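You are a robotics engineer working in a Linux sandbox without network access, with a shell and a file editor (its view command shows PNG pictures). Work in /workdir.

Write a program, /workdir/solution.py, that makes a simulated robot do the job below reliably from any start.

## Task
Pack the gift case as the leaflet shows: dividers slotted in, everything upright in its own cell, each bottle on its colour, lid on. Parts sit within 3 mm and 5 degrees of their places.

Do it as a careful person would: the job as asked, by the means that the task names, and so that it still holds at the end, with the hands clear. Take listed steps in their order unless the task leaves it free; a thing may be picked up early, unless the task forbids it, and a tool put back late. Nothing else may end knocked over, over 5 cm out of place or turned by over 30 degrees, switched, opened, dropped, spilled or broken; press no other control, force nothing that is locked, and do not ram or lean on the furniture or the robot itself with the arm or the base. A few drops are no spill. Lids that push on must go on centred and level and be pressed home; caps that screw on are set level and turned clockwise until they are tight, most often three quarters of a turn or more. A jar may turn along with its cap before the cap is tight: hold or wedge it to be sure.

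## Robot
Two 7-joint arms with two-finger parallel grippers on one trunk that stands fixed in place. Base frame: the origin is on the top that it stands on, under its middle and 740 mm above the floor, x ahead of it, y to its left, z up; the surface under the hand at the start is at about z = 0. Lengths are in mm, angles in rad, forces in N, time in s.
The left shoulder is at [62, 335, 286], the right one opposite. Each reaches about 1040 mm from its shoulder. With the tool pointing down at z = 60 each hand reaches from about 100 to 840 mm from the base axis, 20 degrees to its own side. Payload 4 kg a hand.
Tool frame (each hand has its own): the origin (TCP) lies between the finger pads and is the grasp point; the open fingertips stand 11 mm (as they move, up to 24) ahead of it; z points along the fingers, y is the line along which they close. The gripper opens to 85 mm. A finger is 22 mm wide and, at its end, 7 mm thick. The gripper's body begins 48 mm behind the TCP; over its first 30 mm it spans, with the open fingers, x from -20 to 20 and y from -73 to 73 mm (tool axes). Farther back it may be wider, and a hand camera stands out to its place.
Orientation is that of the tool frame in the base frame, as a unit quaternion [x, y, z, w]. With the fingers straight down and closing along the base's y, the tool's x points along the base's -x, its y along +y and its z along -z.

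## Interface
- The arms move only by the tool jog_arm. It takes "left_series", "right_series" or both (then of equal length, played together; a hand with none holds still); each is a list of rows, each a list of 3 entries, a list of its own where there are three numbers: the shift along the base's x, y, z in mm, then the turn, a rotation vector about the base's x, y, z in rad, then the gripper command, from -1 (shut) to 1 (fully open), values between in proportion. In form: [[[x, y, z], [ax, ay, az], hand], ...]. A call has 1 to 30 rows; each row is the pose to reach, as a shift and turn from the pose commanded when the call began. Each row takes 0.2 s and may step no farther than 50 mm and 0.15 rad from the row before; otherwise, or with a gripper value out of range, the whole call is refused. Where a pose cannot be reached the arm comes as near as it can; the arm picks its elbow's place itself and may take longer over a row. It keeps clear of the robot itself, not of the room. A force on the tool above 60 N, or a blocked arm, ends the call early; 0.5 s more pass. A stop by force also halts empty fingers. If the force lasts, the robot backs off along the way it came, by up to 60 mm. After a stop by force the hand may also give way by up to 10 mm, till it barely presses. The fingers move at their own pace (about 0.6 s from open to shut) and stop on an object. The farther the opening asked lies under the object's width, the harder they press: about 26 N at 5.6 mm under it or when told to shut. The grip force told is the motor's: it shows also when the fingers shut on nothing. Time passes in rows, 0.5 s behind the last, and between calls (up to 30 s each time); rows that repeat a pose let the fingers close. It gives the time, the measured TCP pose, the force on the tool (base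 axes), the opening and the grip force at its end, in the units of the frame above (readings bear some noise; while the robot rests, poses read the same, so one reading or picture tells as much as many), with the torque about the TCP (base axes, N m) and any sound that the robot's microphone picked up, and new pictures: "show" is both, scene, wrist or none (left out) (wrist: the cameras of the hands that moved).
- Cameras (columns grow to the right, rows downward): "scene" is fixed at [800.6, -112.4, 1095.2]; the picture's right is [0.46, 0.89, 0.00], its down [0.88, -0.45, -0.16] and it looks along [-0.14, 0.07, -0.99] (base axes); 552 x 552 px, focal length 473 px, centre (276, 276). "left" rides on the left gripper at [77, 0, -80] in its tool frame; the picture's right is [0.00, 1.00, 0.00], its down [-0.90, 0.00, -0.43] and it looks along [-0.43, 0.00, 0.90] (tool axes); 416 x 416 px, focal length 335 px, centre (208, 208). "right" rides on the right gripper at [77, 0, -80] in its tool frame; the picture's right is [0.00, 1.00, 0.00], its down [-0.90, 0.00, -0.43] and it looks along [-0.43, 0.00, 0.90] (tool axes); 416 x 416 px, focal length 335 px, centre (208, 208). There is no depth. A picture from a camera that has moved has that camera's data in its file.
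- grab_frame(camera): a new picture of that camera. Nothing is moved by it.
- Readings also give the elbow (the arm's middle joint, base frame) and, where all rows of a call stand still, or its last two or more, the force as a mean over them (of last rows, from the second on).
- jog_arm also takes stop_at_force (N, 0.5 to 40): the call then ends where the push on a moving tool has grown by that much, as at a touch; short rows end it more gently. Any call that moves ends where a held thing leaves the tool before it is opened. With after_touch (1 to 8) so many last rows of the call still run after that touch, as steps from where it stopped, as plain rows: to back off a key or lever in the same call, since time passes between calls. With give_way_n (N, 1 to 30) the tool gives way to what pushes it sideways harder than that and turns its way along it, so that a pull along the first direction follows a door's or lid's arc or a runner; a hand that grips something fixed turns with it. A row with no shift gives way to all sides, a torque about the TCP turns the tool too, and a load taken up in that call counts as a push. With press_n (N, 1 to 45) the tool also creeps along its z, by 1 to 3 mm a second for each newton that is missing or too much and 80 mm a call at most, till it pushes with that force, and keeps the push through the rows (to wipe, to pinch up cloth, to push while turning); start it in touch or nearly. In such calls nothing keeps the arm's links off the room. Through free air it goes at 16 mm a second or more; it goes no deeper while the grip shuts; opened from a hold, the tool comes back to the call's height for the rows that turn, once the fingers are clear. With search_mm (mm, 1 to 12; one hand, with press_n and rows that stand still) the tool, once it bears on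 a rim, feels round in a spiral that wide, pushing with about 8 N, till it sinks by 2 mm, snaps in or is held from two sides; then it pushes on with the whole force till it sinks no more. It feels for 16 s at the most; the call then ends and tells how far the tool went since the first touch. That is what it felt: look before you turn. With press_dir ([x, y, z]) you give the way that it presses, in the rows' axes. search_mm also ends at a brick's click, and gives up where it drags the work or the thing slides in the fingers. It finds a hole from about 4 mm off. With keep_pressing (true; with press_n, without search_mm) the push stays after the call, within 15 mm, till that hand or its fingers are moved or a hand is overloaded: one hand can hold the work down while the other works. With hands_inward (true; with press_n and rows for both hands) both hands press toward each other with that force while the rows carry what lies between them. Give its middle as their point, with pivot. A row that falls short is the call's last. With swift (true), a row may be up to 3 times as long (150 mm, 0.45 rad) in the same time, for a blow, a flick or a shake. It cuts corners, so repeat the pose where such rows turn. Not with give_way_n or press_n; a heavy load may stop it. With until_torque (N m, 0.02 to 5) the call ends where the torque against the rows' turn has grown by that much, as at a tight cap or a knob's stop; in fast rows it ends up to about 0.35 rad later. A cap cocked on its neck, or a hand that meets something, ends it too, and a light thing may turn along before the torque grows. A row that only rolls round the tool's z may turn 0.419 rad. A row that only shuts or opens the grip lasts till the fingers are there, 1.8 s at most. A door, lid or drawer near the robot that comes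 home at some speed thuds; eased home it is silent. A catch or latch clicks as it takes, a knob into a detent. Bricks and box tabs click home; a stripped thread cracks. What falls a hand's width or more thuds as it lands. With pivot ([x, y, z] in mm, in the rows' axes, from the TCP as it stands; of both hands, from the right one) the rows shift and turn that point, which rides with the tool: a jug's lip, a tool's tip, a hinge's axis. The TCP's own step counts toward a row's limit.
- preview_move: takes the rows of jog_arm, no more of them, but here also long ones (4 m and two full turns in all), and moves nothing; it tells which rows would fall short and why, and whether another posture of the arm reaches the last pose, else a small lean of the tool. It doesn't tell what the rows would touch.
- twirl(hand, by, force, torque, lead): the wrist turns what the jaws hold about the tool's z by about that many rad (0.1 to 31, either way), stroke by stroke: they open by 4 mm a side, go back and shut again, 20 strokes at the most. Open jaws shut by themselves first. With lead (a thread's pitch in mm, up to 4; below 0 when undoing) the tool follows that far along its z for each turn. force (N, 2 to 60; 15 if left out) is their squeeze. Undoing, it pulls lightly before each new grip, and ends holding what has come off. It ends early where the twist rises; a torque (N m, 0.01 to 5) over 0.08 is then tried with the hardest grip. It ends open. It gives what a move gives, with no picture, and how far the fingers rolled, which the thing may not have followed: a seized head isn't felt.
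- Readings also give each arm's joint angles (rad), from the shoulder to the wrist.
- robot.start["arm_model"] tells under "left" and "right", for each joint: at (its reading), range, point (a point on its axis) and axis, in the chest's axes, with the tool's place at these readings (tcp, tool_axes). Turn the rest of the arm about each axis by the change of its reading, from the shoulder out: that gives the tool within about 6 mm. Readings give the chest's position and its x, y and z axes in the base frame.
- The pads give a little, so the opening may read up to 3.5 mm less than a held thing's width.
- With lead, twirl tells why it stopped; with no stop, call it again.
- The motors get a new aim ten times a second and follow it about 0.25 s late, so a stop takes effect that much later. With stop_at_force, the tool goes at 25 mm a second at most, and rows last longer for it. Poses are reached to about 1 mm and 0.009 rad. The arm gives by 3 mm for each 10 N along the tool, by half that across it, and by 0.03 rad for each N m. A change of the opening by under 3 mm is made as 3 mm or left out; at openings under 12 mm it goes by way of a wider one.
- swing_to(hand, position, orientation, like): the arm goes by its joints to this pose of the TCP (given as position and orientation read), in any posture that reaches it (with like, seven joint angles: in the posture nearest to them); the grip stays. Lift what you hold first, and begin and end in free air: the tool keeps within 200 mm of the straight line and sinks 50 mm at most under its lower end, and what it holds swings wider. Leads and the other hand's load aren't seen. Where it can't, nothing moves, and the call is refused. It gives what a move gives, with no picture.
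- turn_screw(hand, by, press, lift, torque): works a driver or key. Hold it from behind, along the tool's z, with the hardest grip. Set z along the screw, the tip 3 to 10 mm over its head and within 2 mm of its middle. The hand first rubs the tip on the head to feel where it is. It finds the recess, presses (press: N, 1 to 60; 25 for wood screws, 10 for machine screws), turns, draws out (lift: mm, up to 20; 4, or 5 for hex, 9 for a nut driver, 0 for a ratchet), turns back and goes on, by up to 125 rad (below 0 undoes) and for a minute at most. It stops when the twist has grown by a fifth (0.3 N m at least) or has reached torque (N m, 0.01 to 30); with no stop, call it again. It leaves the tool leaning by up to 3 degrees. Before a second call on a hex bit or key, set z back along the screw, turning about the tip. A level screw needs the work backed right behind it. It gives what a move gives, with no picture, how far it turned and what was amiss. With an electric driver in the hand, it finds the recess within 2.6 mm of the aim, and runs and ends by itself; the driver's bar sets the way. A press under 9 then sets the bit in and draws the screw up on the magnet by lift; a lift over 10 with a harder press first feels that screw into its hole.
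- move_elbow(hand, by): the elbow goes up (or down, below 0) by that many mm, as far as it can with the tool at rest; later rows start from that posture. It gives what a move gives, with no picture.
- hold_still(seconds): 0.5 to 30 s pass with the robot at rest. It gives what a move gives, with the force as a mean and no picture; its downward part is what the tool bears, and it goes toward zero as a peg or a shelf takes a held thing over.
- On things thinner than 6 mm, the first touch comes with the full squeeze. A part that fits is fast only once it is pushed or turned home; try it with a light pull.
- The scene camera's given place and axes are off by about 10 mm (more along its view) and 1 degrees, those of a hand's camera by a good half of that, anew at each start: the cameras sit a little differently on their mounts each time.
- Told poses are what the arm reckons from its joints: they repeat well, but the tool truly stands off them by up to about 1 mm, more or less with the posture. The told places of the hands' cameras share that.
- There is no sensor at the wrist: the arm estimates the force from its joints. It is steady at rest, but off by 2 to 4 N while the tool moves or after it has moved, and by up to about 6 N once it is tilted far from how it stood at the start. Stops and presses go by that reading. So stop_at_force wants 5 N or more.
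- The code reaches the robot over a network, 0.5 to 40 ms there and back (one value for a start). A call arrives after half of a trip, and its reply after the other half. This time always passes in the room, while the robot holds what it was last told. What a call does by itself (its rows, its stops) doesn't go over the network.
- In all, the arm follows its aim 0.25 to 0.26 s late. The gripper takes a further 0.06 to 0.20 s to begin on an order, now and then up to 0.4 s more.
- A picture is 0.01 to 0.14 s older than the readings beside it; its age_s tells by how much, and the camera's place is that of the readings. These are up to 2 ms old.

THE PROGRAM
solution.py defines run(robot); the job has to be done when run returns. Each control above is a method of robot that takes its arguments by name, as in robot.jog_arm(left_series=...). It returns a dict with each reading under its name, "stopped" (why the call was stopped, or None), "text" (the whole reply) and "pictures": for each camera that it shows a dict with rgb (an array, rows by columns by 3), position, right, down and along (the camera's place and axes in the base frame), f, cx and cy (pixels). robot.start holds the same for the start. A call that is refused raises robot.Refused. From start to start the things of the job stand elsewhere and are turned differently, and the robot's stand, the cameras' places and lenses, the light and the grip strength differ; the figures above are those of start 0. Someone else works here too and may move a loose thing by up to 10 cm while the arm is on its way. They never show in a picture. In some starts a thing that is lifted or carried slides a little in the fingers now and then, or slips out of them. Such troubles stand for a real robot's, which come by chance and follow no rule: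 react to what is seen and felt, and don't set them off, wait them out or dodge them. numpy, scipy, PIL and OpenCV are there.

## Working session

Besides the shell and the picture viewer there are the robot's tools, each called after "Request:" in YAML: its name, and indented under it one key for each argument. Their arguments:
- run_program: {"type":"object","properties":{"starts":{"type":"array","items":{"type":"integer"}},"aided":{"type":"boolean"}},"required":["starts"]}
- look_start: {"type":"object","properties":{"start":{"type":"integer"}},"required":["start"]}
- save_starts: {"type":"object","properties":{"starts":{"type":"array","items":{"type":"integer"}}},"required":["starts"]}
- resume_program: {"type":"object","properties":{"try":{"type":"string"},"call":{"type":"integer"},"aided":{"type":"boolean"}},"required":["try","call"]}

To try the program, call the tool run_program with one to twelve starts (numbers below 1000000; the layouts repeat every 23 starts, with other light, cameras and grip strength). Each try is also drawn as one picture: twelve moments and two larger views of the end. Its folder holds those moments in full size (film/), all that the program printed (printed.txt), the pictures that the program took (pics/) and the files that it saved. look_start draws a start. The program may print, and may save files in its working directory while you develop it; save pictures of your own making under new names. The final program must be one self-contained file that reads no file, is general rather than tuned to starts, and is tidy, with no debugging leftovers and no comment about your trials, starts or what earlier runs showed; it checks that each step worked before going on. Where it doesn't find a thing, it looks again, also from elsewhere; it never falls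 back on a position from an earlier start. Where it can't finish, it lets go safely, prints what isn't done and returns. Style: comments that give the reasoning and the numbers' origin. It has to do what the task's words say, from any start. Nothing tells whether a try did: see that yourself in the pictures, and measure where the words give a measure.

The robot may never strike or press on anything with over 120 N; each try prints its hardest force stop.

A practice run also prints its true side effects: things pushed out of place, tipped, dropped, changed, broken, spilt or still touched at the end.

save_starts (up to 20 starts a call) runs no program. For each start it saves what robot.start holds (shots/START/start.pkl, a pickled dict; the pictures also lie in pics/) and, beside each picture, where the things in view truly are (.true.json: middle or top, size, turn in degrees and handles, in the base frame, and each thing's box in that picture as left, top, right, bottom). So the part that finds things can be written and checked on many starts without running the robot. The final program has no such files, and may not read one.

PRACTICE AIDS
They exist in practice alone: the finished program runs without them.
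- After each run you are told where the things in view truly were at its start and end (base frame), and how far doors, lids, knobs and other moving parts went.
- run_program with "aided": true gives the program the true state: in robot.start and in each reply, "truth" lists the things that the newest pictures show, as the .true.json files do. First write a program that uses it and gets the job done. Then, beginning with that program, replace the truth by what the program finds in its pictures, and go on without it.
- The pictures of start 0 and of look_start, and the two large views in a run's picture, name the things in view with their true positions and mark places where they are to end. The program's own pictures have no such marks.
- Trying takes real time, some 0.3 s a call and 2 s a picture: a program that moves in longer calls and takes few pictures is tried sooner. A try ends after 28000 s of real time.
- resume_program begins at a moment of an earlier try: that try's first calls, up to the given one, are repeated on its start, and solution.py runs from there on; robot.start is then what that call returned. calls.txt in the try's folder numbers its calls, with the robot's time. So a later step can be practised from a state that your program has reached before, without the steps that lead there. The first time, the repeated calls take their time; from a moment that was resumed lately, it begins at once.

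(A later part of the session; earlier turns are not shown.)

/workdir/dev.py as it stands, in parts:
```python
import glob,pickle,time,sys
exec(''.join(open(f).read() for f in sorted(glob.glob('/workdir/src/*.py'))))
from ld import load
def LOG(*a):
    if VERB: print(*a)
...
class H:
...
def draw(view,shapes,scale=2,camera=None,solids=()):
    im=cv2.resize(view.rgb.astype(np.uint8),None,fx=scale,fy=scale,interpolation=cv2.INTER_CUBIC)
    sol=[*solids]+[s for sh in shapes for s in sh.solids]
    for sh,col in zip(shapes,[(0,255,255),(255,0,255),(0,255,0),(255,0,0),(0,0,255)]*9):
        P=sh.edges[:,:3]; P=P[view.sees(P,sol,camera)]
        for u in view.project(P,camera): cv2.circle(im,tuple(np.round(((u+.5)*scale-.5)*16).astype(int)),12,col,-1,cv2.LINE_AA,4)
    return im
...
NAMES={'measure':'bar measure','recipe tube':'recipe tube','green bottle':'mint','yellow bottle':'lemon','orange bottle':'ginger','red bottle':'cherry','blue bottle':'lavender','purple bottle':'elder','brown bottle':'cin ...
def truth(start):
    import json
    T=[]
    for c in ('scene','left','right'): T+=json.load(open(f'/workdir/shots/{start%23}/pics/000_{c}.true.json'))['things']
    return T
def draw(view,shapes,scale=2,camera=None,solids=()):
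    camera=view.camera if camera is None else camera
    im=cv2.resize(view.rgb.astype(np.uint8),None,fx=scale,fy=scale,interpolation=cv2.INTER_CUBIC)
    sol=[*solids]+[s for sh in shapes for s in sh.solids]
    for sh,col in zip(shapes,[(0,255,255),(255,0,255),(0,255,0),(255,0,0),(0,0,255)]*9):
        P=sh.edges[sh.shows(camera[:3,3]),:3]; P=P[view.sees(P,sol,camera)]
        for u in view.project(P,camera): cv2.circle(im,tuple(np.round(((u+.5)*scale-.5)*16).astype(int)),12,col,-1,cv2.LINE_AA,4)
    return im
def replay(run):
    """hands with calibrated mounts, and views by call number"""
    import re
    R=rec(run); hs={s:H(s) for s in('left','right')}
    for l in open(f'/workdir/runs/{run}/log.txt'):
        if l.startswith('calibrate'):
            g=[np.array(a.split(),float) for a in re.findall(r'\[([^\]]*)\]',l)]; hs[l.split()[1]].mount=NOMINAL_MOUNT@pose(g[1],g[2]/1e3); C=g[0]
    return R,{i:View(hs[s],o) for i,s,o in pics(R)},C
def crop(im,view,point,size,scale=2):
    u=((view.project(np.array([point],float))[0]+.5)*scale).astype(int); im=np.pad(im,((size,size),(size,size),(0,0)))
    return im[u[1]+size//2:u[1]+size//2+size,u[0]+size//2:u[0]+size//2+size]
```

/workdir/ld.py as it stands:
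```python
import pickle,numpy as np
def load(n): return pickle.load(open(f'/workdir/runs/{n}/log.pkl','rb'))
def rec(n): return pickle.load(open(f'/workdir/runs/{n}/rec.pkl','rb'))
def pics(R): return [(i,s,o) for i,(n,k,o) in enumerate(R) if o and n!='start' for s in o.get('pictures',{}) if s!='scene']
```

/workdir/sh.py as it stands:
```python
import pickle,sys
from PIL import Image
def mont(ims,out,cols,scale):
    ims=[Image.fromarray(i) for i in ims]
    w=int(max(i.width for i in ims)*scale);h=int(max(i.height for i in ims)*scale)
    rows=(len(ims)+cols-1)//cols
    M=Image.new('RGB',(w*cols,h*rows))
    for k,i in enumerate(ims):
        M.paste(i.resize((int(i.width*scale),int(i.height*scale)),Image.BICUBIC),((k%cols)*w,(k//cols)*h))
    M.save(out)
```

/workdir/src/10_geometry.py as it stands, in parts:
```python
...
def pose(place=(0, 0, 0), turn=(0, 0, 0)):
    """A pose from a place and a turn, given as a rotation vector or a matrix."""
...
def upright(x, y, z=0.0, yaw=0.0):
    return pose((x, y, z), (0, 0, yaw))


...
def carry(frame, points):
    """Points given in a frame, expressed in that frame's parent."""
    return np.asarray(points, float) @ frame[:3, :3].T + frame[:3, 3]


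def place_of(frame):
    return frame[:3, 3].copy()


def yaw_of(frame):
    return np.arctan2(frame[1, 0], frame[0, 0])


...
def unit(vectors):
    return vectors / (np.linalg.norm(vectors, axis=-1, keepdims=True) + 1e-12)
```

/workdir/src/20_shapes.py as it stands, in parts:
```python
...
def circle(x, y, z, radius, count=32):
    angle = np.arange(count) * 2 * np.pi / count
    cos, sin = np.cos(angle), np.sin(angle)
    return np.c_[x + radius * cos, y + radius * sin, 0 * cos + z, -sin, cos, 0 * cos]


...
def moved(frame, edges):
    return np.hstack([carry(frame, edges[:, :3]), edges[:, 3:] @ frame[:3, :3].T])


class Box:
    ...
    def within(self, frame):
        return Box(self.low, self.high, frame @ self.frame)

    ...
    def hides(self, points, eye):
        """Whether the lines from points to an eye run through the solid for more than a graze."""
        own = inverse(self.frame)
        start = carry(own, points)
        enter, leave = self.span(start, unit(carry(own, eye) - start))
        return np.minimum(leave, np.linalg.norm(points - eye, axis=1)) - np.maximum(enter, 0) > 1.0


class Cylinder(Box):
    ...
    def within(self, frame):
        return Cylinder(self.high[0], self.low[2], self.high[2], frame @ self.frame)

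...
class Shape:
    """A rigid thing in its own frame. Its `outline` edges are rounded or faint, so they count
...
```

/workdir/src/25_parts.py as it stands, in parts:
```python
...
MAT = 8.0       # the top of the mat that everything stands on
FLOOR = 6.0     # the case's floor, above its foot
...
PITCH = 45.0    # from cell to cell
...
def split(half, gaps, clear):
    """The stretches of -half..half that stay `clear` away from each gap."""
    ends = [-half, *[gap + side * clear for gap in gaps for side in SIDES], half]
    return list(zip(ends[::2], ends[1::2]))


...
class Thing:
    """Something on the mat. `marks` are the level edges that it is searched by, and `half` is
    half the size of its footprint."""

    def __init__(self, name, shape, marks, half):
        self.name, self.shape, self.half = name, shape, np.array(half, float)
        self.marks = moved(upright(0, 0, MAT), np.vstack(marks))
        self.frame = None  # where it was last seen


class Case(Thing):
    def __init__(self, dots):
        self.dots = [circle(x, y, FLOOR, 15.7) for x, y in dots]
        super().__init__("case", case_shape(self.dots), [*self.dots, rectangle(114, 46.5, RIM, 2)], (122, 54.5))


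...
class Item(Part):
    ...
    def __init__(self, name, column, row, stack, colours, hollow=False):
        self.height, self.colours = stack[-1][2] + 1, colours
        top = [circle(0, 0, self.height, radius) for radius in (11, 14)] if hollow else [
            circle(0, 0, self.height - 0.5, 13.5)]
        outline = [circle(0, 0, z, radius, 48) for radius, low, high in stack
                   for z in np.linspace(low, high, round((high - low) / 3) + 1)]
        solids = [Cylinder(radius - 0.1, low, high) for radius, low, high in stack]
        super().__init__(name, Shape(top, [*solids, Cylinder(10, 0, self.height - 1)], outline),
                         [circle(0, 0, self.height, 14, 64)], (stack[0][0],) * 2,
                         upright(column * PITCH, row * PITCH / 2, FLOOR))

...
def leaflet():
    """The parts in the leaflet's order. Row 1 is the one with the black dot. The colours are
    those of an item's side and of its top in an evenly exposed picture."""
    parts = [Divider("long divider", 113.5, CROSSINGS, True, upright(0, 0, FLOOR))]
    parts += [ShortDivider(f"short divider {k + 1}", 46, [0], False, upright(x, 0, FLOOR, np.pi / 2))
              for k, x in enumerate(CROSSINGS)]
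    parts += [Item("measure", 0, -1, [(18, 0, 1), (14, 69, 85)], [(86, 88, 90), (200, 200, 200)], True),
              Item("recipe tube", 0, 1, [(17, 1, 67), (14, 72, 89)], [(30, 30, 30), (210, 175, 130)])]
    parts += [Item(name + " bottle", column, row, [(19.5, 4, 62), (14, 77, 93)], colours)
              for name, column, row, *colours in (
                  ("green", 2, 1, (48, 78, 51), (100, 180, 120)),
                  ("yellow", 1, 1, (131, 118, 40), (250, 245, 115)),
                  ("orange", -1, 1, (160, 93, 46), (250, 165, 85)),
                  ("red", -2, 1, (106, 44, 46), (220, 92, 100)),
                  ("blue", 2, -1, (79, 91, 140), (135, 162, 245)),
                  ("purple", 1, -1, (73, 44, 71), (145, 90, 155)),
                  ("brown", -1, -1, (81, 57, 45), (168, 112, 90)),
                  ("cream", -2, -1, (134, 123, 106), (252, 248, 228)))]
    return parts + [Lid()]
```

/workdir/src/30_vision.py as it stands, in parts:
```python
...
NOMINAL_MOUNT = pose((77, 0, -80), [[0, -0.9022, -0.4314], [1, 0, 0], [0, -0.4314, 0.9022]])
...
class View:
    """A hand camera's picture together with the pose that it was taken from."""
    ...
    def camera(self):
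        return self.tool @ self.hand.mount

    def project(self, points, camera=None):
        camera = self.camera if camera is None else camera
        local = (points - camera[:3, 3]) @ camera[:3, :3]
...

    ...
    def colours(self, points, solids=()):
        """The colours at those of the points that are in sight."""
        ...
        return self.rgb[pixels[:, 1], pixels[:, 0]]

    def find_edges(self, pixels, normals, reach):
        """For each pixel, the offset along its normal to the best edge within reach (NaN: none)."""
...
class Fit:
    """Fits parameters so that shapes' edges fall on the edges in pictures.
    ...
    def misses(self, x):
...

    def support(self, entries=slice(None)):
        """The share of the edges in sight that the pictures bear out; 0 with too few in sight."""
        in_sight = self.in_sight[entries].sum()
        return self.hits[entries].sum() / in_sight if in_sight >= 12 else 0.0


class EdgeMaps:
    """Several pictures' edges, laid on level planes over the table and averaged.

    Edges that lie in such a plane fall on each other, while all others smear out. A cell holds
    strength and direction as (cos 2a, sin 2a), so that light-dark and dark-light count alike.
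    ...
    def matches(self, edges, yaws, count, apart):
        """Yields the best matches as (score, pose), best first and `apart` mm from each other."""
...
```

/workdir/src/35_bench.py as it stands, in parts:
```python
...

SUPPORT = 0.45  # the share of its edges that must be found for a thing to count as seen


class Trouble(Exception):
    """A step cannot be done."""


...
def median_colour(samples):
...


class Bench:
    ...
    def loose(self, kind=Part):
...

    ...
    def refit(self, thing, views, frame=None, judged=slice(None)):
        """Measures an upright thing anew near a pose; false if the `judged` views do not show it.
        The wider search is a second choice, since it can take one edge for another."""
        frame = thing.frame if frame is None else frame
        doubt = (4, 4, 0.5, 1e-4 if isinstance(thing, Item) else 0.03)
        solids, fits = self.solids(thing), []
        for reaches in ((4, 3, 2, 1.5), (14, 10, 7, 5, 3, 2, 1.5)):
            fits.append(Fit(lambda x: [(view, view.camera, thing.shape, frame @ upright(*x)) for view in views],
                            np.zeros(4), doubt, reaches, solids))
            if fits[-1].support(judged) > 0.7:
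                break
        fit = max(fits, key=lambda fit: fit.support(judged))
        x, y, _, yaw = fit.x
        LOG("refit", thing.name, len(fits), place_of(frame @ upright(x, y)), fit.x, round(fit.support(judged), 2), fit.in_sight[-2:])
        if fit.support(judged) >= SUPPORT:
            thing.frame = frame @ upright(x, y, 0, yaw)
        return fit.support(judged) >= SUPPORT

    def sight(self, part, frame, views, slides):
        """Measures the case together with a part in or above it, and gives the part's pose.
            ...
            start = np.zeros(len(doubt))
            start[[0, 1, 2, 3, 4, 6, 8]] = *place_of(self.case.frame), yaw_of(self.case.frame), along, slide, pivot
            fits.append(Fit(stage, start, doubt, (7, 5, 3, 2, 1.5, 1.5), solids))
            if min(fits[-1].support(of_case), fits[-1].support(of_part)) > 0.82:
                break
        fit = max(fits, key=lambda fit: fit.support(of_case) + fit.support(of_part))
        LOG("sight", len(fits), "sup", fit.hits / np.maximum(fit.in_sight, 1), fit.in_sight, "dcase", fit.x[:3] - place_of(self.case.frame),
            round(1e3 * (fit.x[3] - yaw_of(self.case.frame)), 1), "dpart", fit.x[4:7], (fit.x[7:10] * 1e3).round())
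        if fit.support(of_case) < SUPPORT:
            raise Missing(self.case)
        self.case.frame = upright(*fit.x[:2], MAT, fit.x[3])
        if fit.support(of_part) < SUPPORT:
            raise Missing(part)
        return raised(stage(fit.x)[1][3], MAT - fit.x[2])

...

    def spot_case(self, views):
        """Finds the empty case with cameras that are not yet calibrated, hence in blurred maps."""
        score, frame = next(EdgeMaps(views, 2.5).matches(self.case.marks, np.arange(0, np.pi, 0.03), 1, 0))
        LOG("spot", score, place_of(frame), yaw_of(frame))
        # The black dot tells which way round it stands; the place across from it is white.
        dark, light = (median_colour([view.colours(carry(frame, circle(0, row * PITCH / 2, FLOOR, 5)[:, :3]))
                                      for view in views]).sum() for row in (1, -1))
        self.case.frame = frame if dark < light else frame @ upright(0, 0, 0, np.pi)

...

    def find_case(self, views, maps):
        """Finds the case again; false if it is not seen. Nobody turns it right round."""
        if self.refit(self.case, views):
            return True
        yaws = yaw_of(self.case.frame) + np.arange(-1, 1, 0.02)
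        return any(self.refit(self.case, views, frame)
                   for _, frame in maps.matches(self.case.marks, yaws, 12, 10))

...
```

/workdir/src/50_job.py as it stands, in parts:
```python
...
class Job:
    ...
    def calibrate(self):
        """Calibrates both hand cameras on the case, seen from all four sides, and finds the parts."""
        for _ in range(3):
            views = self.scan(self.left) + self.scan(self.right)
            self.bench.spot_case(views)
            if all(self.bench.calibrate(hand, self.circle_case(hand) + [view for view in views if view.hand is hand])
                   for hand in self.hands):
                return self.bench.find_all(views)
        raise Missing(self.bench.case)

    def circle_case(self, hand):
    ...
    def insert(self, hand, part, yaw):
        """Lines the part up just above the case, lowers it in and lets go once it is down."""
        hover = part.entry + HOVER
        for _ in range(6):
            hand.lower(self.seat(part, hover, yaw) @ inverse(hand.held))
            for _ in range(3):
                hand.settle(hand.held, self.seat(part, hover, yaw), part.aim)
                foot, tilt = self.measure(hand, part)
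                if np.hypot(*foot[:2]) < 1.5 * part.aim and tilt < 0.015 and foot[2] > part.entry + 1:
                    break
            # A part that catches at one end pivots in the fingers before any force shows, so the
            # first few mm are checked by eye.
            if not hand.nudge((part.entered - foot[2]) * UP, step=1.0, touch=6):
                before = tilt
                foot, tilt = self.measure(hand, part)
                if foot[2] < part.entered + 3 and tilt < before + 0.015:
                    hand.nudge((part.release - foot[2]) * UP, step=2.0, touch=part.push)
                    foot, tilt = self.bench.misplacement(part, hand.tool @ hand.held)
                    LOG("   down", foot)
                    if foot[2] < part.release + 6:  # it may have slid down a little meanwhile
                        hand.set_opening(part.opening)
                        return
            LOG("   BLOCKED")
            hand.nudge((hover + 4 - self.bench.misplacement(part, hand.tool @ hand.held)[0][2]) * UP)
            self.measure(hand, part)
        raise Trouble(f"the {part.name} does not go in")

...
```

```bash
cd /workdir; for s in 25 26 41; do sed -n '/=== pack measure/,$p' runs/013_start$s/log.txt | grep -v "^  #\|settle" | head -12 | cut -c1-170; done; echo; sed -n '/=== pack long/,$p' runs/013_start31/log.txt | grep -v "settle\|show\|jog l" | cut -c1-190
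```

```text
=== pack measure
refit measure 1 [699.08 352.63   8.  ] [-0.26  0.27  0.54  0.  ] 0.72 [150]
refit measure 2 [698.96 352.64   8.  ] [-0.13  0.01  0.64  0.  ] 0.64 [150 148]
sight 11 sup [0.93 0.76] [381 114] dcase [-0.3   0.82  0.66] -1.2 dpart [-1.45  0.07  2.53] [ -3. -17.  -0.]
   foot [  0.07  -0.67 112.38] tilt 21 held [ 0.37 -0.07 90.92]
sight 11 sup [0.94 0.81] [352 114] dcase [-0.11 -0.23  0.66] 0.1 dpart [-0.82 -0.05  2.53] [-1. -9. -0.]
   foot [-0.17 -0.11 63.57] tilt 9 held [ 0.73 -0.3  89.26]
sight 11 sup [0.91 0.72] [289 113] dcase [0.08 0.02 0.9 ] -0.5 dpart [-0.17  0.05  1.16] [ 0. -3.  0.]
   foot [-0.02  0.   37.93] tilt 11 held [ 0.71 -0.24 89.3 ]
   down [-0.55 -0.16  3.73]
sight 1 sup [0.93 0.84] [376 134] dcase [-0.09 -0.    0.78] 0.6 dpart [-1.41 -0.34  4.88] [  0. -12.   0.]
   seated [-0.59  0.05  4.11] tilt 12
=== pack measure
refit measure 1 [481.33 338.24   8.  ] [ 0.18 -0.05  0.29  0.  ] 0.74 [155]
refit measure 2 [481.27 338.29   8.  ] [-0.07  0.05  0.18  0.  ] 0.55 [155 159]
sight 11 sup [0.89 0.67] [267 117] dcase [1.08 0.13 0.45] 1.8 dpart [-1.83 -0.42  1.8 ] [  4. -20.   0.]
   foot [ -0.45   0.36 111.56] tilt 21 held [-0.17  0.02 91.14]
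sight 11 sup [0.86 0.74] [202 117] dcase [-0.11  0.27  0.45] -0.2 dpart [-0.61 -0.15  1.37] [ 3. -2.  0.]
   foot [-0.59 -0.33 62.71] tilt 7 held [-0.03  0.12 90.72]
sight 11 sup [0.9  0.67] [168 114] dcase [-0.12  0.14  0.3 ] -0.8 dpart [-0.3  -0.11  0.99] [-0. -4. -0.]
   foot [-0.29  0.15 38.3 ] tilt 9 held [-0.11  0.05 90.23]
   down [-0.59 -0.55  1.9 ]
sight 1 sup [0.92 0.9 ] [256 135] dcase [-0.12 -0.15  0.58] 0.2 dpart [-2.92  0.5   5.08] [ -1. -14.  -0.]
   seated [-1.44 -1.14  4.51] tilt 14
=== pack measure
refit measure 1 [646.45 401.92   8.  ] [ 0.16  0.18  0.43 -0.  ] 0.72 [157]
refit measure 2 [646.15 401.87   8.  ] [-0.3  -0.04  0.25 -0.  ] 0.65 [157 159]
sight 11 sup [0.89 0.74] [257 111] dcase [-0.61  1.25  0.86] 0.8 dpart [-2.22  0.33  3.11] [ -5. -20.  -0.]
   foot [ -2.7   -1.24 112.87] tilt 19 held [ 0.4   0.52 90.34]
sight 11 sup [0.88 0.75] [221 113] dcase [ 0.07 -0.41  0.92] 1.1 dpart [-1.08 -0.25  3.11] [ 4. -9.  0.]
   foot [-0.24 -0.21 64.2 ] tilt 9 held [ 0.76  0.5  88.36]
sight 11 sup [0.86 0.77] [177 113] dcase [-0.5  -0.11  0.36] 0.3 dpart [-0.01 -0.01  1.21] [ 2.  3. -0.]
   foot [ 0.13 -0.72 38.43] tilt 8 held [ 0.8   0.52 87.83]
   down [-0.28 -1.06  4.82]
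sight 1 sup [0.91 0.92] [267 133] dcase [0.24 0.15 0.8 ] 0.1 dpart [-2.33 -0.4   6.14] [ -4. -10.  -0.]
   seated [-0.79 -1.35  5.34] tilt 10

=== pack long divider
  #175 jog r 336.1 22 [493.5, -322.9, 305.9] F [-0.8, 0.1, 0.0] w 13.9  
  #176 jog r 339.4 14 [515.4, -270.3, 288.7] F [-0.2, 1.1, 0.8] w 13.9  
refit long divider 1 [ 559.65 -270.57    8.  ] [-0.13  0.28  0.09 -0.  ] 0.93 [241]
  #178 jog r 341.9 6 [559.6, -270.6, 143.6] F [-1.4, 1.2, 1.1] w 13.9  
  #179 jog r 344.7 11 [560.1, -270.5, 100.8] F [-0.6, 0.1, 1.1] w 13.9 {'stop_at_force': 6} 
refit long divider 1 [ 560.11 -269.48    8.  ] [ 1.09 -0.46 -1.85 -0.  ] 0.93 [244 168]
  #181 jog r 346.6 3 [559.6, -269.7, 100.5] F [-0.9, 0.6, 0.4] w 13.9  
  #182 jog r 348.7 8 [559.6, -269.7, 71.7] F [-0.4, 1.1, 1.8] w 13.9 {'stop_at_force': 6} 
  #183 jog r 350.3 3 [560.3, -269.4, 72.0] F [-0.9, 1.0, 1.8] w 2.9  
  #184 jog r 352.4 8 [560.8, -269.2, 189.0] F [0.3, 0.5, -1.0] w 2.9  
  #185 jog r 355.1 11 [524.6, 20.1, 189.2] F [-1.1, 0.3, 1.6] w 2.9  
sight 11 sup [0.94 0.79 0.49 0.49] [497  97 511 261] dcase [ 0.07  0.09 -0.43] 0.3 dpart [  0.23   0.59 -13.1 ] [-11.  -6.  -1.]
   foot [ 0.38  0.77 98.33] tilt 13 held [-0.53 -0.08 76.77]
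  #190 jog r 369.0 3 [525.8, 19.6, 200.3] F [-1.1, 0.6, 0.8] w 2.9  
  #191 jog r 372.5 15 [525.9, 19.8, 141.6] F [-0.8, 1.5, 1.2] w 2.9 {'stop_at_force': 6} 
  #192 jog r 373.7 3 [525.8, 19.2, 141.0] F [-1.3, 1.1, 1.3] w 2.9  
sight 11 sup [0.96 0.82 0.47 0.55] [408  94 293 247] dcase [ 0.04 -0.12 -0.47] -1.0 dpart [ 1.05 -0.24 -4.22] [10.  3.  2.]
   foot [ 1.02  0.4  46.49] tilt 7 held [-1.24  0.2  80.81]
  #195 jog r 379.6 3 [526.4, 18.8, 144.4] F [-1.4, 1.6, -0.2] w 2.9  
  #196 jog r 380.7 3 [526.3, 18.9, 144.2] F [-0.4, 1.2, 1.0] w 2.9  
  #197 jog r 381.8 3 [526.8, 18.0, 144.5] F [-0.5, 1.5, 0.9] w 2.9  
  #198 jog r 382.9 3 [525.5, 17.9, 143.7] F [-0.7, 0.1, 1.1] w 2.9  
  #199 jog r 384.1 3 [526.0, 19.1, 145.5] F [-1.4, 1.0, 0.4] w 2.9  
  #200 jog r 385.2 3 [526.9, 18.0, 145.5] F [-0.5, 1.6, 1.4] w 2.9  
sight 11 sup [0.86 0.85 0.44 0.58] [419  98 304 243] dcase [ 0.08  0.14 -0.34] 0.2 dpart [3.05 0.21 0.42] [2. 0. 1.]
   foot [ 2.18 -0.58 51.44] tilt 3 held [-4.08  0.39 80.25]
  #203 jog r 391.1 3 [526.6, 16.9, 144.6] F [-0.3, 1.1, 1.7] w 2.9  
  #204 jog r 392.2 3 [525.7, 16.4, 144.9] F [0.1, 0.1, 0.3] w 2.9  
  #205 jog r 393.4 3 [526.1, 15.8, 144.1] F [-0.4, 1.1, 0.7] w 2.9  
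sight 11 sup [0.9  0.77 0.49 0.57] [415  99 286 258] dcase [-0.12  0.11 -0.4 ] 1.0 dpart [ 0.37  0.02 -6.13] [-1. -4. -1.]
   foot [ 0.35  0.13 44.12] tilt 6 held [-4.68  0.38 85.96]
  #208 jog r 400.1 7 [526.1, 15.9, 138.0] F [-0.9, 0.4, 0.7] w 2.9 {'stop_at_force': 6} 
sight 11 sup [0.94 0.81 0.42 0.55] [402  89 306 249] dcase [-0.07 -0.02 -0.5 ] -2.6 dpart [-4.   -0.05  0.94] [ 1. -3. -0.]
   foot [-3.5  -0.04 39.45] tilt 9 held [-0.82  0.41 84.86]
  #211 jog r 409.4 20 [526.4, 16.4, 103.5] F [-2.7, 1.0, 9.4] w 2.9 {'stop_at_force': 10} 
   down [-3.11 -0.46  4.64]
  #212 jog r 411.1 3 [526.4, 16.1, 103.5] F [-1.7, 0.8, 2.2] w 13.9  
  #213 jog r 412.7 5 [526.1, 16.0, 170.5] F [-1.7, 0.4, -0.1] w 13.9  
sight 14 sup [0.95 0.8  0.42 0.45] [492 193 337 244] dcase [ 0.07 -0.16 -0.16] 3.2 dpart [ 0.14 -0.08  3.43] [ -1. 110.   1.]
   seated [-4.96 -0.05  3.88] tilt 110
  #216 jog r 420.0 3 [525.9, 15.9, 170.4] F [-1.8, 0.5, -0.2] w 0.0  
  #217 jog r 423.7 17 [526.5, 19.2, 117.4] F [0.2, 1.9, 2.1] w 0.0 {'stop_at_force': 6} stopped in row 16 (right hand): the force on the tool changed by as much as was asked; the
  #218 jog r 427.0 29 [526.8, 18.6, 117.6] F [0.0, 1.3, 2.0] w 0.0 {'stop_at_force': 15} stopped in row 14 (right hand): the force on the tool changed by as much as was asked; the
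  #219 jog r 428.4 4 [525.6, 16.2, 174.2] F [-1.2, 1.0, -1.3] w 0.0  
sight 14 sup [0.95 0.85 0.44 0.38] [506 142 296 303] dcase [ 0.1  -0.05 -0.11] -0.3 dpart [ 0.19 -0.51 16.95] [ -1. -53.  -9.]
   seated [ 2.77 -0.45 17.12] tilt 53
  #222 jog r 435.5 3 [525.8, 16.1, 174.2] F [-1.1, 1.0, -1.2] w 0.0  
  #223 jog r 439.1 15 [525.5, 19.7, 117.3] F [-0.9, 1.4, 3.6] w 0.0 {'stop_at_force': 6} 
  #224 jog r 442.3 29 [528.5, 20.2, 117.2] F [-1.2, 0.7, 2.6] w 0.0 {'stop_at_force': 15} stopped in row 14 (right hand): the force on the tool changed by as much as was asked; the
  #225 jog r 443.6 4 [526.7, 15.4, 174.5] F [-0.5, 0.7, -0.1] w 0.0  
sight 14 sup [0.95 0.86 0.48 0.36] [504 143 318 289] dcase [-0.18  0.27 -0.16] 0.1 dpart [-0.01 -0.3  15.5 ] [ 45. -21. -12.]
   seated [ 0.74  1.68 15.72] tilt 50
  #228 jog r 450.7 3 [526.4, 15.8, 173.8] F [-0.5, 0.7, -0.1] w 0.0  
  #229 jog r 454.2 15 [525.3, 19.8, 116.8] F [0.0, 0.3, 4.1] w 0.0 {'stop_at_force': 6} 
  #230 jog r 460.3 28 [524.9, 20.2, 87.1] F [-1.5, 0.4, 0.9] w 0.0 {'stop_at_force': 15} 
  #233 jog r 470.6 9 [524.6, 19.4, 230.1] F [-1.0, 1.3, -1.0] w 0.0  
  #234 jog r 475.6 22 [474.2, -281.5, 303.9] F [-1.0, 1.6, 0.4] w 0.0  
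  #235 jog r 478.9 14 [449.8, -429.1, 339.4] F [-0.4, 1.7, 0.2] w 0.0  
```

```bash
cd /workdir && grep "^spot\|^calib\|^refit case\|tops\|costs" runs/013_start31/log.txt | cut -c1-200; grep -h "^calib" runs/013_start{25,26,41}/log.txt runs/012*/log.txt; cat > t13.py <<'E'
from dev import *
R,V,C=replay('013_start31'); B=Bench(); ks=sorted(V)
case=B.case.shape.within(upright(525,20,8,np.pi/2))
L=[k for k in ks if V[k].hand.side=='left']
print(L)
mont([draw(V[k],[case]) for k in (L[10],L[11],L[12],L[13],189,194)],'v/a.png',3,0.7)
E
python t13.py
```

```text
spot 0.3575933873653412 [516.  16.   8.] 1.56
calibrate left [517.55  16.57   8.72   1.57] [-0.75 -0.51  2.67] [-0.71 -3.31 -2.47] 0.69
spot 0.3632701635360718 [516.  16.   8.] 1.56
calibrate left [516.39  16.22   7.46   1.57] [-0.27 -2.3   3.82] [-3.63 -1.48 -2.73] 0.7
spot 0.36161020398139954 [516.  16.   8.] 1.56
calibrate left [517.37  17.12   7.26   1.57] [-1.84 -1.53  3.6 ] [-4.08  0.52 -3.59] 0.71
calibrate right [525.13  19.67   8.09   1.57] [-7.34  2.3   3.05] [ 6.13 -0.52 10.23] 0.93
refit case 2 [525.06  19.64   8.  ] [-0.03  0.07  0.18 -0.  ] 0.56 [0 0]
tops [0.71 0.66 0.64 0.64 0.63 0.59 0.58 0.46 0.45 0.41]
costs [0.25 0.15 0.29 0.09 0.15 0.06 0.18 0.43 0.14 0.28] margin 0.45
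calibrate left [524.65  19.42   8.73   1.57] [-4.52  6.58  1.55] [-4.2   7.32 -2.14] 0.94
calibrate right [524.76  19.3    8.46   1.57] [-1.58 -1.88  1.27] [10.6   5.59  1.62] 0.94
calibrate left [525.24  20.2    8.51   1.57] [-2.58 -4.43 13.45] [ 7.26  2.37 -3.63] 0.93
calibrate right [524.42  19.6    9.09   1.57] [ 0.3  -0.02 -4.48] [-8.76  1.99 -5.25] 0.94
calibrate left [474.62 120.82   8.84   1.57] [-2.09  4.12 -6.26] [ 0.37  1.13 -1.32] 0.91
calibrate right [475.01 119.86   8.22   1.57] [-3.15  1.06 -4.38] [4.23 3.97 1.93] 0.91
calibrate left [525.74 -30.67   7.86   1.57] [ 2.4   1.34 -0.4 ] [10.77  4.74 -4.56] 0.96
calibrate right [524.9  -30.58   8.62   1.57] [ 3.07 -0.3  -4.19] [-9.57  6.38  4.45] 0.93
calibrate left [525.28  19.75   8.76   1.57] [-1.31 -2.6  -6.36] [ 3.66 -1.88 -3.51] 0.93
calibrate right [525.36  20.09   7.98   1.57] [ 0.5  -4.64 -6.64] [1.83 7.98 6.02] 0.94
[6, 8, 10, 12, 14, 16, 18, 20, 22, 24, 48, 50, 52, 54, 59, 61, 63, 65, 67, 69, 71, 73, 75, 77, 101, 103, 105, 107, 112, 114, 116, 118, 120, 122, 124, 126, 128, 130, 154, 156, 158, 160, 189, 194, 202, 207, 210, 215, 221, 227]
```

View /workdir/v/a.png

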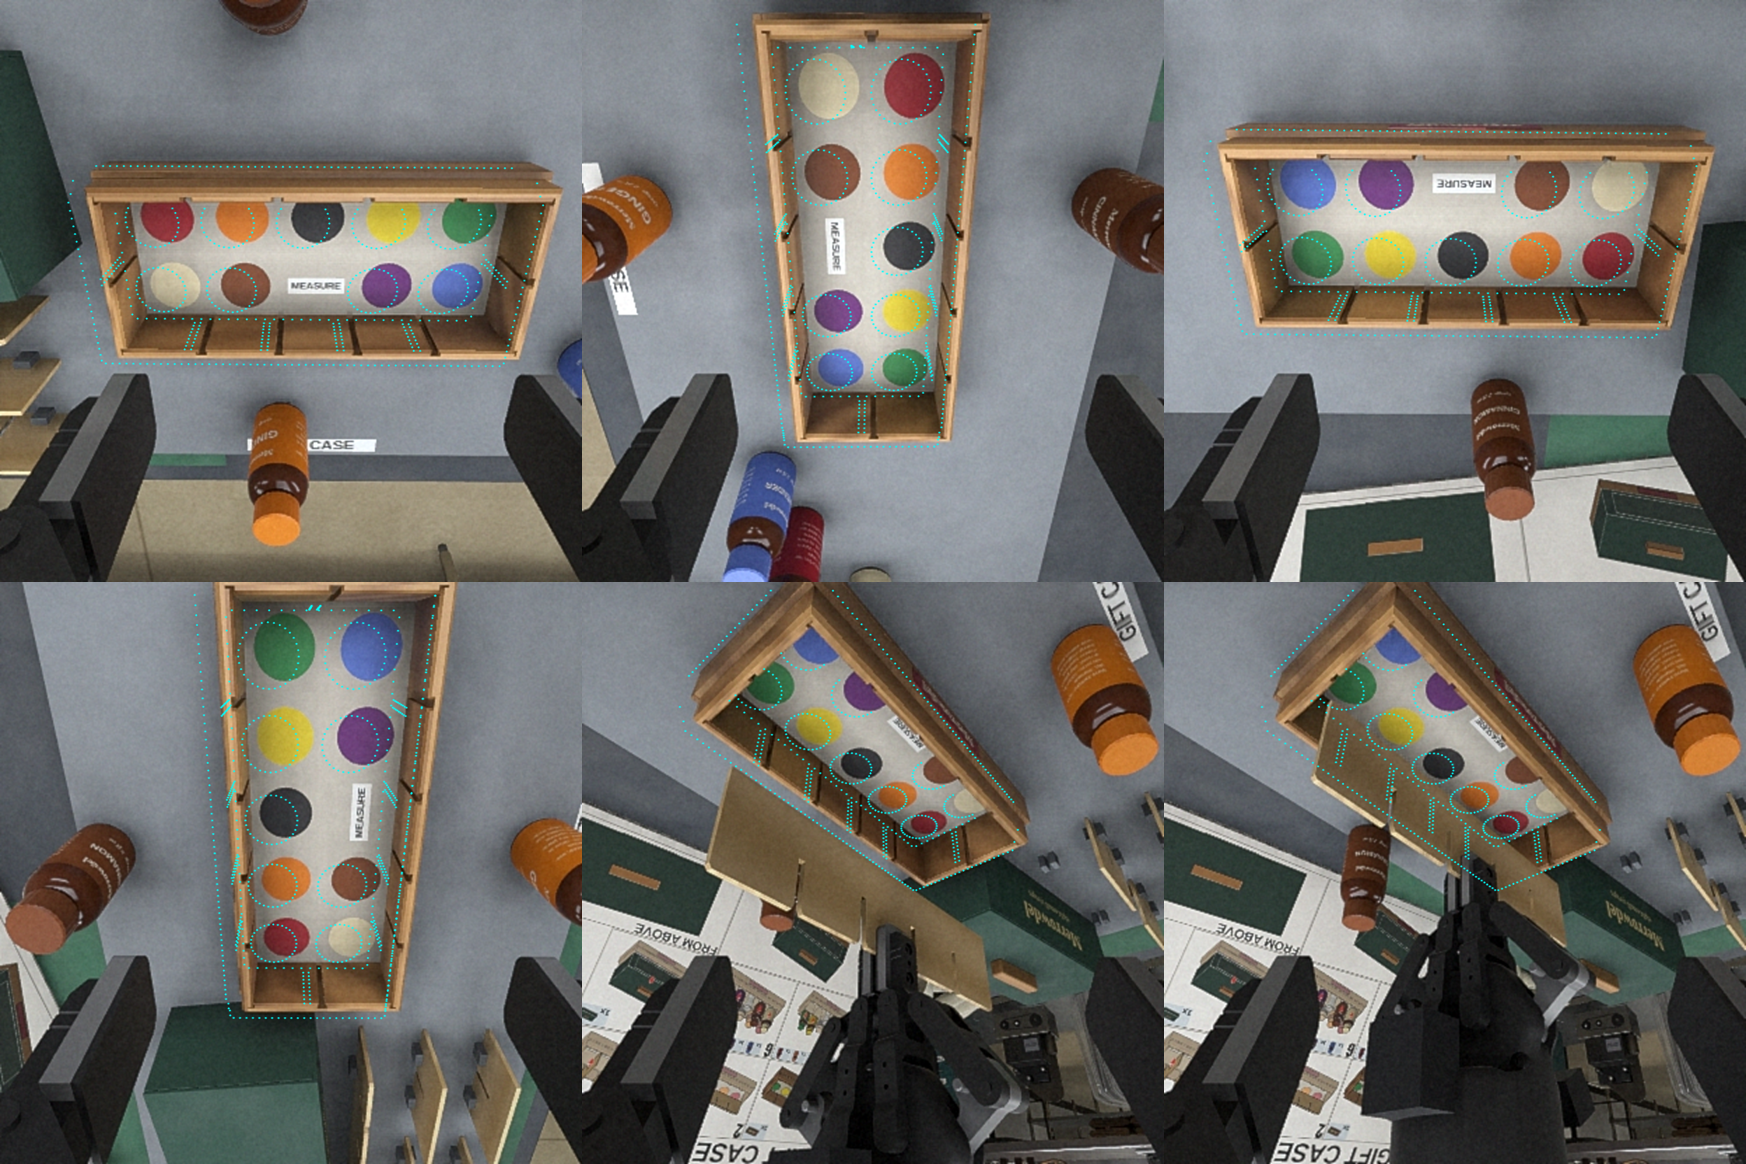

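```bash
cd /workdir && cat > t15.py <<'E'
from dev import *
import re
# support statistics of good runs
S={}
for run in ('013_start25','013_start26','013_start41'):
    for l in open(f'runs/{run}/log.txt'):
        if l.startswith('=== pack'): name=l.split()[2]
        if l.startswith('sight'): S.setdefault(name,[]).append(np.array(re.findall(r'\[([^\]]*)\]',l)[0].split(),float))
for n,a in S.items(): a=np.array(a); print(n,len(a),a.min(0),np.median(a,0))
# radial profile of edges round the measure's top
for run,k in (('013_start25',2),('013_start26',3),('013_start41',18)):
    R,V,C=replay(run); B=Bench(); m=[p for p in B.parts if p.name=='measure'][0]
    c=[t for t in truth(k) if 'measure' in t['name']][0]['centre']
    L=open(f'runs/{run}/log.txt').read().split('=== pack measure')[1]
    ids=[int(x) for x in re.findall(r'#(\d+) .*show',L)][:2]
    for i in ids:
        v=V[i]; f=Fit(lambda x:[(v,v.camera,m.shape,upright(*x))],[c[0],c[1],8,0],(4,4,1e-3,1e-4),(6,4,3,2,1.5))
        out=[]
        for z,r0 in ((86,14),(86,11),(69,14),(0,18)):
            e=moved(upright(*f.x),circle(0,0,z,r0,48)); e2=moved(upright(*f.x),circle(0,0,z,r0+1,48))
            if z<80: ok=~np.any([s.within(upright(*f.x)).hides(e[:,:3],v.camera[:3,3]) for s in m.shape.solids],0)
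            else: ok=np.ones(48,bool)
            p=v.project(e[:,:3]); t=unit(v.project(e[:,:3]+e[:,3:])-p); n=t[:,::-1]*(1,-1); sc=((v.project(e2[:,:3])-p)*n).sum(1)
            o=v.find_edges(p,n,3)/sc; out.append(np.nanpercentile(o[ok],[20,50,80])+r0)
        print(run,i,*out)
        if i==ids[1]: last=crop(cv2.resize(v.rgb.astype(np.uint8),None,fx=6,fy=6,interpolation=cv2.INTER_CUBIC),v,(c[0],c[1],88),700,6); cv2.imwrite(f'v/m{k}.png',last[...,::-1])
mont([cv2.imread(f'v/m{k}.png')[...,::-1] for k in(2,3,18)],'v/a.png',3,0.7)
E
python t15.py
```

```text
long 14 [0.84 0.75 0.97 0.75] [0.98 1.   0.99 0.9 ]
short 56 [0.79 0.66 0.91 0.67] [0.94 0.99 0.97 0.83]
measure 17 [0.86 0.67] [0.91 0.76]
013_start25 238 [14.18 14.41 14.91] [10.85 11.1  11.52] [12.54 14.39 14.58] [18.04 18.15 18.19]
013_start25 241 [14.   14.24 14.72] [11.12 11.52 11.91] [14.33 14.47 14.73] [17.99 18.09 18.23]
013_start26 246 [13.89 14.26 14.92] [11.06 11.42 11.67] [14.28 14.48 14.54] [17.93 18.02 18.15]
013_start26 249 [13.96 14.09 14.48] [10.87 11.4  11.85] [14.37 14.46 14.53] [17.94 18.04 18.22]
013_start41 243 [13.99 14.39 15.03] [10.86 11.23 11.64] [13.92 14.65 14.74] [18.01 18.06 18.2 ]
013_start41 246 [13.99 14.18 14.56] [11.19 11.6  11.98] [14.2  14.26 14.6 ] [17.86 18.06 18.41]
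```

View /workdir/v/a.png

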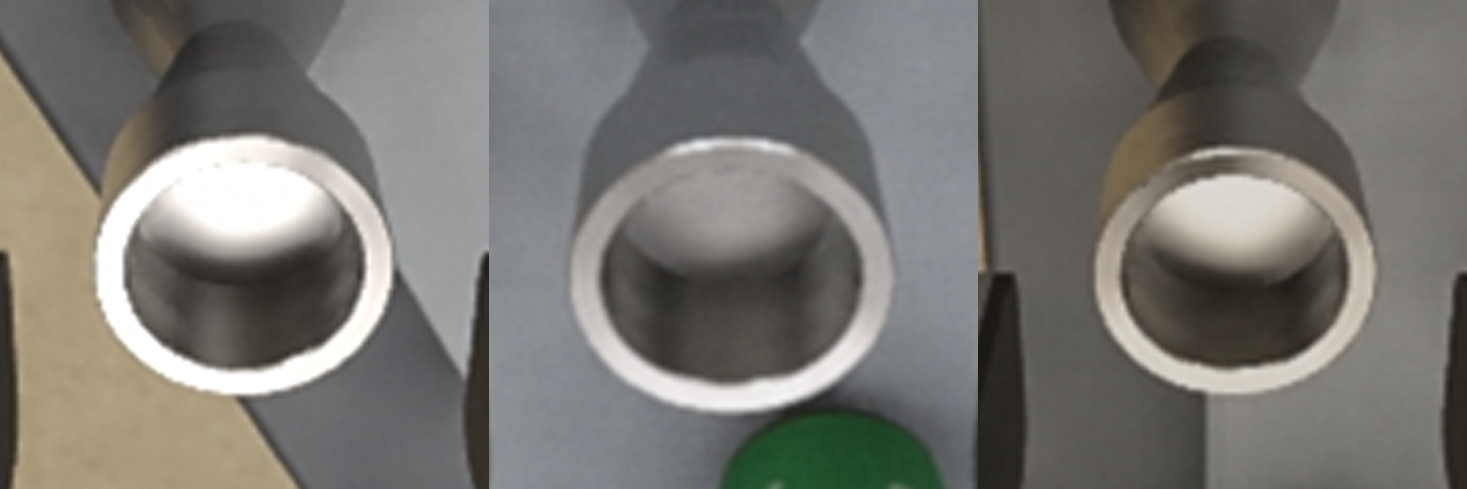

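```bash
cd /workdir && cat > t16.py <<'E'
from dev import *
cal=pickle.load(open('cal3.pkl','rb')); B=Bench(); items=B.loose(Item); E={}
for k in (1,2,3,8,18):
    L=load(f'008_start{k}'); hs={s:H(s) for s in ('left','right')}
    for s in hs: hs[s].mount=cal[k+920,s]
    for tag,s,o in L:
        for p in items:
            if tag in [NAMES[p.name].split()[-1]+' '+w for w in('near','pre')]:
                t=[t for t in o['truth'] if NAMES[p.name] in t['name']]
                if not t: continue
                c=t[0]['centre']; v=View(hs[s],o)
                f=Fit(lambda x:[(v,v.camera,p.shape,upright(*x))],[c[0],c[1],8,0],(4,4,1e-3,1e-4),(6,4,3,2,2))
                pts,tg,n=f.matches[0]; F=upright(*f.x); rad=unit(pts*(1,1,0)); sc=((v.project(carry(F,pts+rad))-v.project(carry(F,pts)))*n).sum(1)
                d=-f.misses(f.x)/sc; toward=rad@unit((v.camera[:3,3]-F[:3,3])*(1,1,0))
                for q,dd,w in zip(pts,d,toward):
                    zc='top' if q[2]>p.height-.7 else 'capT' if q[2]>p.height-1.5 else 'cap' if q[2]>68 else 'bodyT' if q[2]>58 else 'body' if q[2]>5 else 'foot'
                    E.setdefault((p.name.split()[-1],zc,round(np.hypot(*q[:2]),1),'near' if w>.5 else 'far' if w<-.5 else 'side'),[]).append(dd)
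for k in sorted(E):
    if len(E[k])>15: print(*k,len(E[k]),np.percentile(E[k],[25,50,75]))
E
sed -i 's/\[(18, 0, 1), (14, 69, 85)\]/[(18, 0, 1), (14.4, 69, 85)]/; s/for radius in (11, 14)\]/for radius in (11.4, 14.4)]/' src/25_parts.py; python t16.py
```

```text
bottle body 19.5 side 4332 [-0.05  0.13  0.27]
bottle bodyT 19.5 far 102 [-0.57  0.18  0.59]
bottle bodyT 19.5 side 1394 [-0.13  0.02  0.22]
bottle cap 14.0 side 399 [-0.25 -0.13  0.01]
bottle capT 14.0 far 1302 [-0.12 -0.01  0.11]
bottle capT 14.0 side 929 [-0.3  -0.15 -0.02]
bottle foot 19.5 near 1307 [-0.18 -0.06  0.04]
bottle foot 19.5 side 463 [0.   0.15 0.29]
bottle top 13.5 far 874 [0.06 0.2  0.33]
bottle top 13.5 near 870 [-0.15  0.18  0.35]
bottle top 13.5 side 858 [-0.07  0.24  0.39]
measure cap 14.4 near 49 [-0.13 -0.06 -0.01]
measure cap 14.4 side 229 [-0.37 -0.03  0.14]
measure capT 14.4 far 160 [0.22 0.3  0.43]
measure capT 14.4 side 128 [-0.01  0.09  0.17]
measure foot 18.0 far 40 [0.11 0.27 0.57]
measure foot 18.0 near 159 [-0.16 -0.1  -0.02]
measure foot 18.0 side 159 [0.02 0.08 0.17]
measure top 11.4 far 110 [-0.24 -0.13 -0.02]
measure top 11.4 near 63 [0.28 0.41 0.54]
measure top 11.4 side 100 [0.06 0.17 0.32]
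measure top 14.4 far 110 [-0.38 -0.19 -0.06]
measure top 14.4 near 110 [0.17 0.28 0.41]
measure top 14.4 side 100 [-0.14 -0.05  0.03]
tube body 17.0 side 655 [-0.04  0.02  0.1 ]
tube bodyT 17.0 side 193 [-0.06  0.02  0.2 ]
tube cap 14.0 side 49 [-0.07  0.01  0.11]
tube capT 14.0 far 160 [-0.27 -0.13 -0.  ]
tube capT 14.0 side 115 [-0.17 -0.01  0.05]
tube foot 17.0 near 160 [-0.13 -0.07 -0.01]
tube foot 17.0 side 110 [-0.11 -0.04  0.03]
tube top 13.5 far 108 [-0.03  0.08  0.21]
tube top 13.5 near 106 [-0.35  0.7   0.84]
tube top 13.5 side 104 [-0.18  0.35  0.48]
```

```bash
cd /workdir && cat > ed.py <<'E'
def sub(f,a,b):
    s=open(f).read(); assert a in s,(f,a); open(f,'w').write(s.replace(a,b,1))
def between(f,a,b,new):
    s=open(f).read(); i=s.index(a); j=s.index(b,i) if b else len(s); open(f,'w').write(s[:i]+new+s[j:])
P,V,B,Hd,J=['/workdir/src/'+n+'.py' for n in('25_parts','30_vision','35_bench','40_hand','50_job')]
E
python - <<'E'
from ed import *
sub(P,"[circle(0, 0, self.height, radius) for radius in (11.4, 14.4)]","[circle(0, 0, self.height - 0.3, radius) for radius in (11.4, 14.4)]")
sub(P,"self.height - 0.5, 13.5)","self.height - 0.5, 13.7)")
sub(P,'''    half the size of its footprint."""
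''','''    half the size of its footprint."""

    proof = 0.5  # the share of its edges that must be found for it to count as seen
''')
sub(P,'''class Case(Thing):
''','''class Case(Thing):
    proof = 0.65  # in its grain, even a wrong pose finds half of the edges

''')
sub(V,'''        return self.hits[entries].sum() / in_sight if in_sight >= 12 else 0.0
''','''        return self.hits[entries].sum() / in_sight if in_sight >= 12 else 0.0

    def least_support(self, entries):
        """The same for the worst of those entries that have a fair number of edges in sight."""
        return min([hits / count for hits, count in zip(self.hits[entries], self.in_sight[entries]) if count >= 60],
                   default=self.support(entries))
''')
between(B,"SUPPORT = 0.45","class Trouble","")
s=open(B).read().replace("fit.support(judged) >= SUPPORT","fit.support(judged) >= thing.proof").replace("fit.support(of_case) < SUPPORT","fit.least_support(of_case) < self.case.proof").replace("fit.support(of_part) < SUPPORT","fit.support(of_part) < part.proof"); open(B,'w').write(s)
between(B,"    def spot_case","    def find_case",'''    def spot_case(self, views, yaws):
        """Where the empty case seems to be to cameras that are not calibrated, hence in blurred maps."""
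        score, frame = next(EdgeMaps(views, 2.5).matches(self.case.marks, yaws, 1, 0))
        LOG("spot", score, place_of(frame), yaw_of(frame))
        # The black dot tells which way round it stands; the place across from it is white.
        dark, light = (median_colour([view.colours(carry(frame, circle(0, row * PITCH / 2, FLOOR, 5)[:, :3]))
                                      for view in views]).sum() for row in (1, -1))
        return frame if dark < light else frame @ upright(0, 0, 0, np.pi)

    def calibrate(self, hand, around, others):
        """Fits a hand camera's mount together with the case; false if the pictures disagree.

        In pictures from `around` the case, an error of the mount turns with the hand while the
        case stays, which tells the two apart. Its first estimate is refined on the dots, which lie
        too far apart to be taken for each other, and then on all edges in all pictures.
        """
        hand.mount = NOMINAL_MOUNT
        seeming = [self.spot_case([view], yaw_of(self.case.frame) + np.linspace(-0.06, 0.06, 7)) for view in around]
        first = np.linalg.lstsq(np.vstack([np.c_[np.eye(2), -view.camera[:2, :2]] for view in around]),
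                                np.concatenate([place_of(frame)[:2] for frame in seeming]), rcond=None)[0]
        x = [*first[:2], MAT, yaw_of(seeming[0]), *first[2:], 0, 0, 0, 0]
        for views, shape, reaches in ((around, Shape(self.case.dots, self.case.shape.solids), (10, 8, 5, 3, 2)),
                                      (around + others, self.case.shape, (3, 2, 1.5, 1.5))):
            fit = Fit(lambda x: [(view, view.tool @ NOMINAL_MOUNT @ pose(x[4:7], x[7:]), shape, upright(*x[:4]))
                                 for view in views], x, [10, 10, 1, 0.05] + [6] * 3 + [0.015] * 3, reaches)
            x = fit.x
        LOG("calibrate", hand.side, x[:4], x[4:7], x[7:] * 1e3, round(fit.support(), 2), fit.least_support(np.s_[:len(around)]), first)
        if fit.least_support(np.s_[:len(around)]) < 0.75:
            return False
        hand.mount, self.case.frame = NOMINAL_MOUNT @ pose(x[4:7], x[7:]), upright(*x[:2], MAT, x[3])
        return True

''')
sub(J,'''            self.bench.spot_case(views)
            if all(self.bench.calibrate(hand, self.circle_case(hand) + [view for view in views if view.hand is hand])''','''            self.bench.case.frame = self.bench.spot_case(views, np.arange(0, np.pi, 0.03))
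            if all(self.bench.calibrate(hand, self.circle_case(hand), [view for view in views if view.hand is hand])''')
sub(J,"if foot[2] < part.entered + 3 and tilt < before + 0.015:","if foot[2] < part.entered + 3 and tilt < before + 0.015 and np.hypot(*foot[:2]) < 2.5:")
E
cat > t17.py <<'E'
from dev import *
for run in sys.argv[1:]:
    R=rec(run); hs={s:H(s) for s in('left','right')}; Vs=[View(hs[s],o) for i,s,o in pics(R)]; B=Bench()
    B.case.frame=B.spot_case(Vs[:20],np.arange(0,np.pi,0.03)); t0=time.time()
    B.calibrate(hs['left'],Vs[20:24],Vs[:10]); print(time.time()-t0)
    r=[v for v in Vs[24:] if v.hand.side=='right']
    B.calibrate(hs['right'],r[20:24] if '31' in run else r[:4],Vs[10:20])
E
python t17.py 013_start31 013_start26
```

```text
spot 0.3575933873653412 [516.  16.   8.] 1.56
spot 0.4349867105484009 [522.  30.   8.] 1.56
spot 0.4513717591762543 [516.  16.   8.] 1.58
spot 0.4440675973892212 [530.  10.   8.] 1.56
spot 0.43444398045539856 [536.  24.   8.] 1.58
calibrate left [525.57  20.66   8.61   1.57] [-9.23  3.42  3.01] [-0.94 -2.32 -2.4 ] 0.95 0.8668555240793201 [525.99  19.99 -10.     4.45]
2.139486074447632
spot 0.4255004823207855 [524.  28.   8.] 1.5927973819823324
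spot 0.44011440873146057 [532.  20.   8.] 1.5927973819823324
spot 0.4390852451324463 [526.  12.   8.] 1.5927973819823324
spot 0.43795791268348694 [518.  18.   8.] 1.5927973819823324
calibrate right [525.13  19.67   8.61   1.57] [-7.29  2.98  2.61] [ 7.64 -0.61  9.28] 0.96 0.8796033994334278 [524.99  19.49  -7.5    1.09]
spot 0.5105722546577454 [524.  24.   8.] 1.56
spot 0.31135404109954834 [532.  24.   8.] 1.56
spot 0.317678838968277 [524.  28.   8.] 1.58
spot 0.3161627948284149 [518.  18.   8.] 1.56
spot 0.32084837555885315 [528.  14.   8.] 1.58
calibrate left [525.24  20.2    8.5    1.57] [-2.57 -4.44 13.46] [ 7.26  2.35 -3.63] 0.93 0.8512747875354107 [525.5   21.02  -2.51  -7.81]
2.1067306995391846
spot 0.4372832775115967 [522.  18.   8.] 1.5719153325578714
spot 0.4533657133579254 [524.  22.   8.] 1.5719153325578714
spot 0.43814387917518616 [526.  20.   8.] 1.5719153325578714
spot 0.42798328399658203 [526.  18.   8.] 1.5719153325578714
calibrate right [524.42  19.6    9.03   1.57] [ 0.3  -0.08 -4.42] [-8.89  1.99 -5.23] 0.93 0.8144475920679887 [524.5   19.5    1.     2.23]
```

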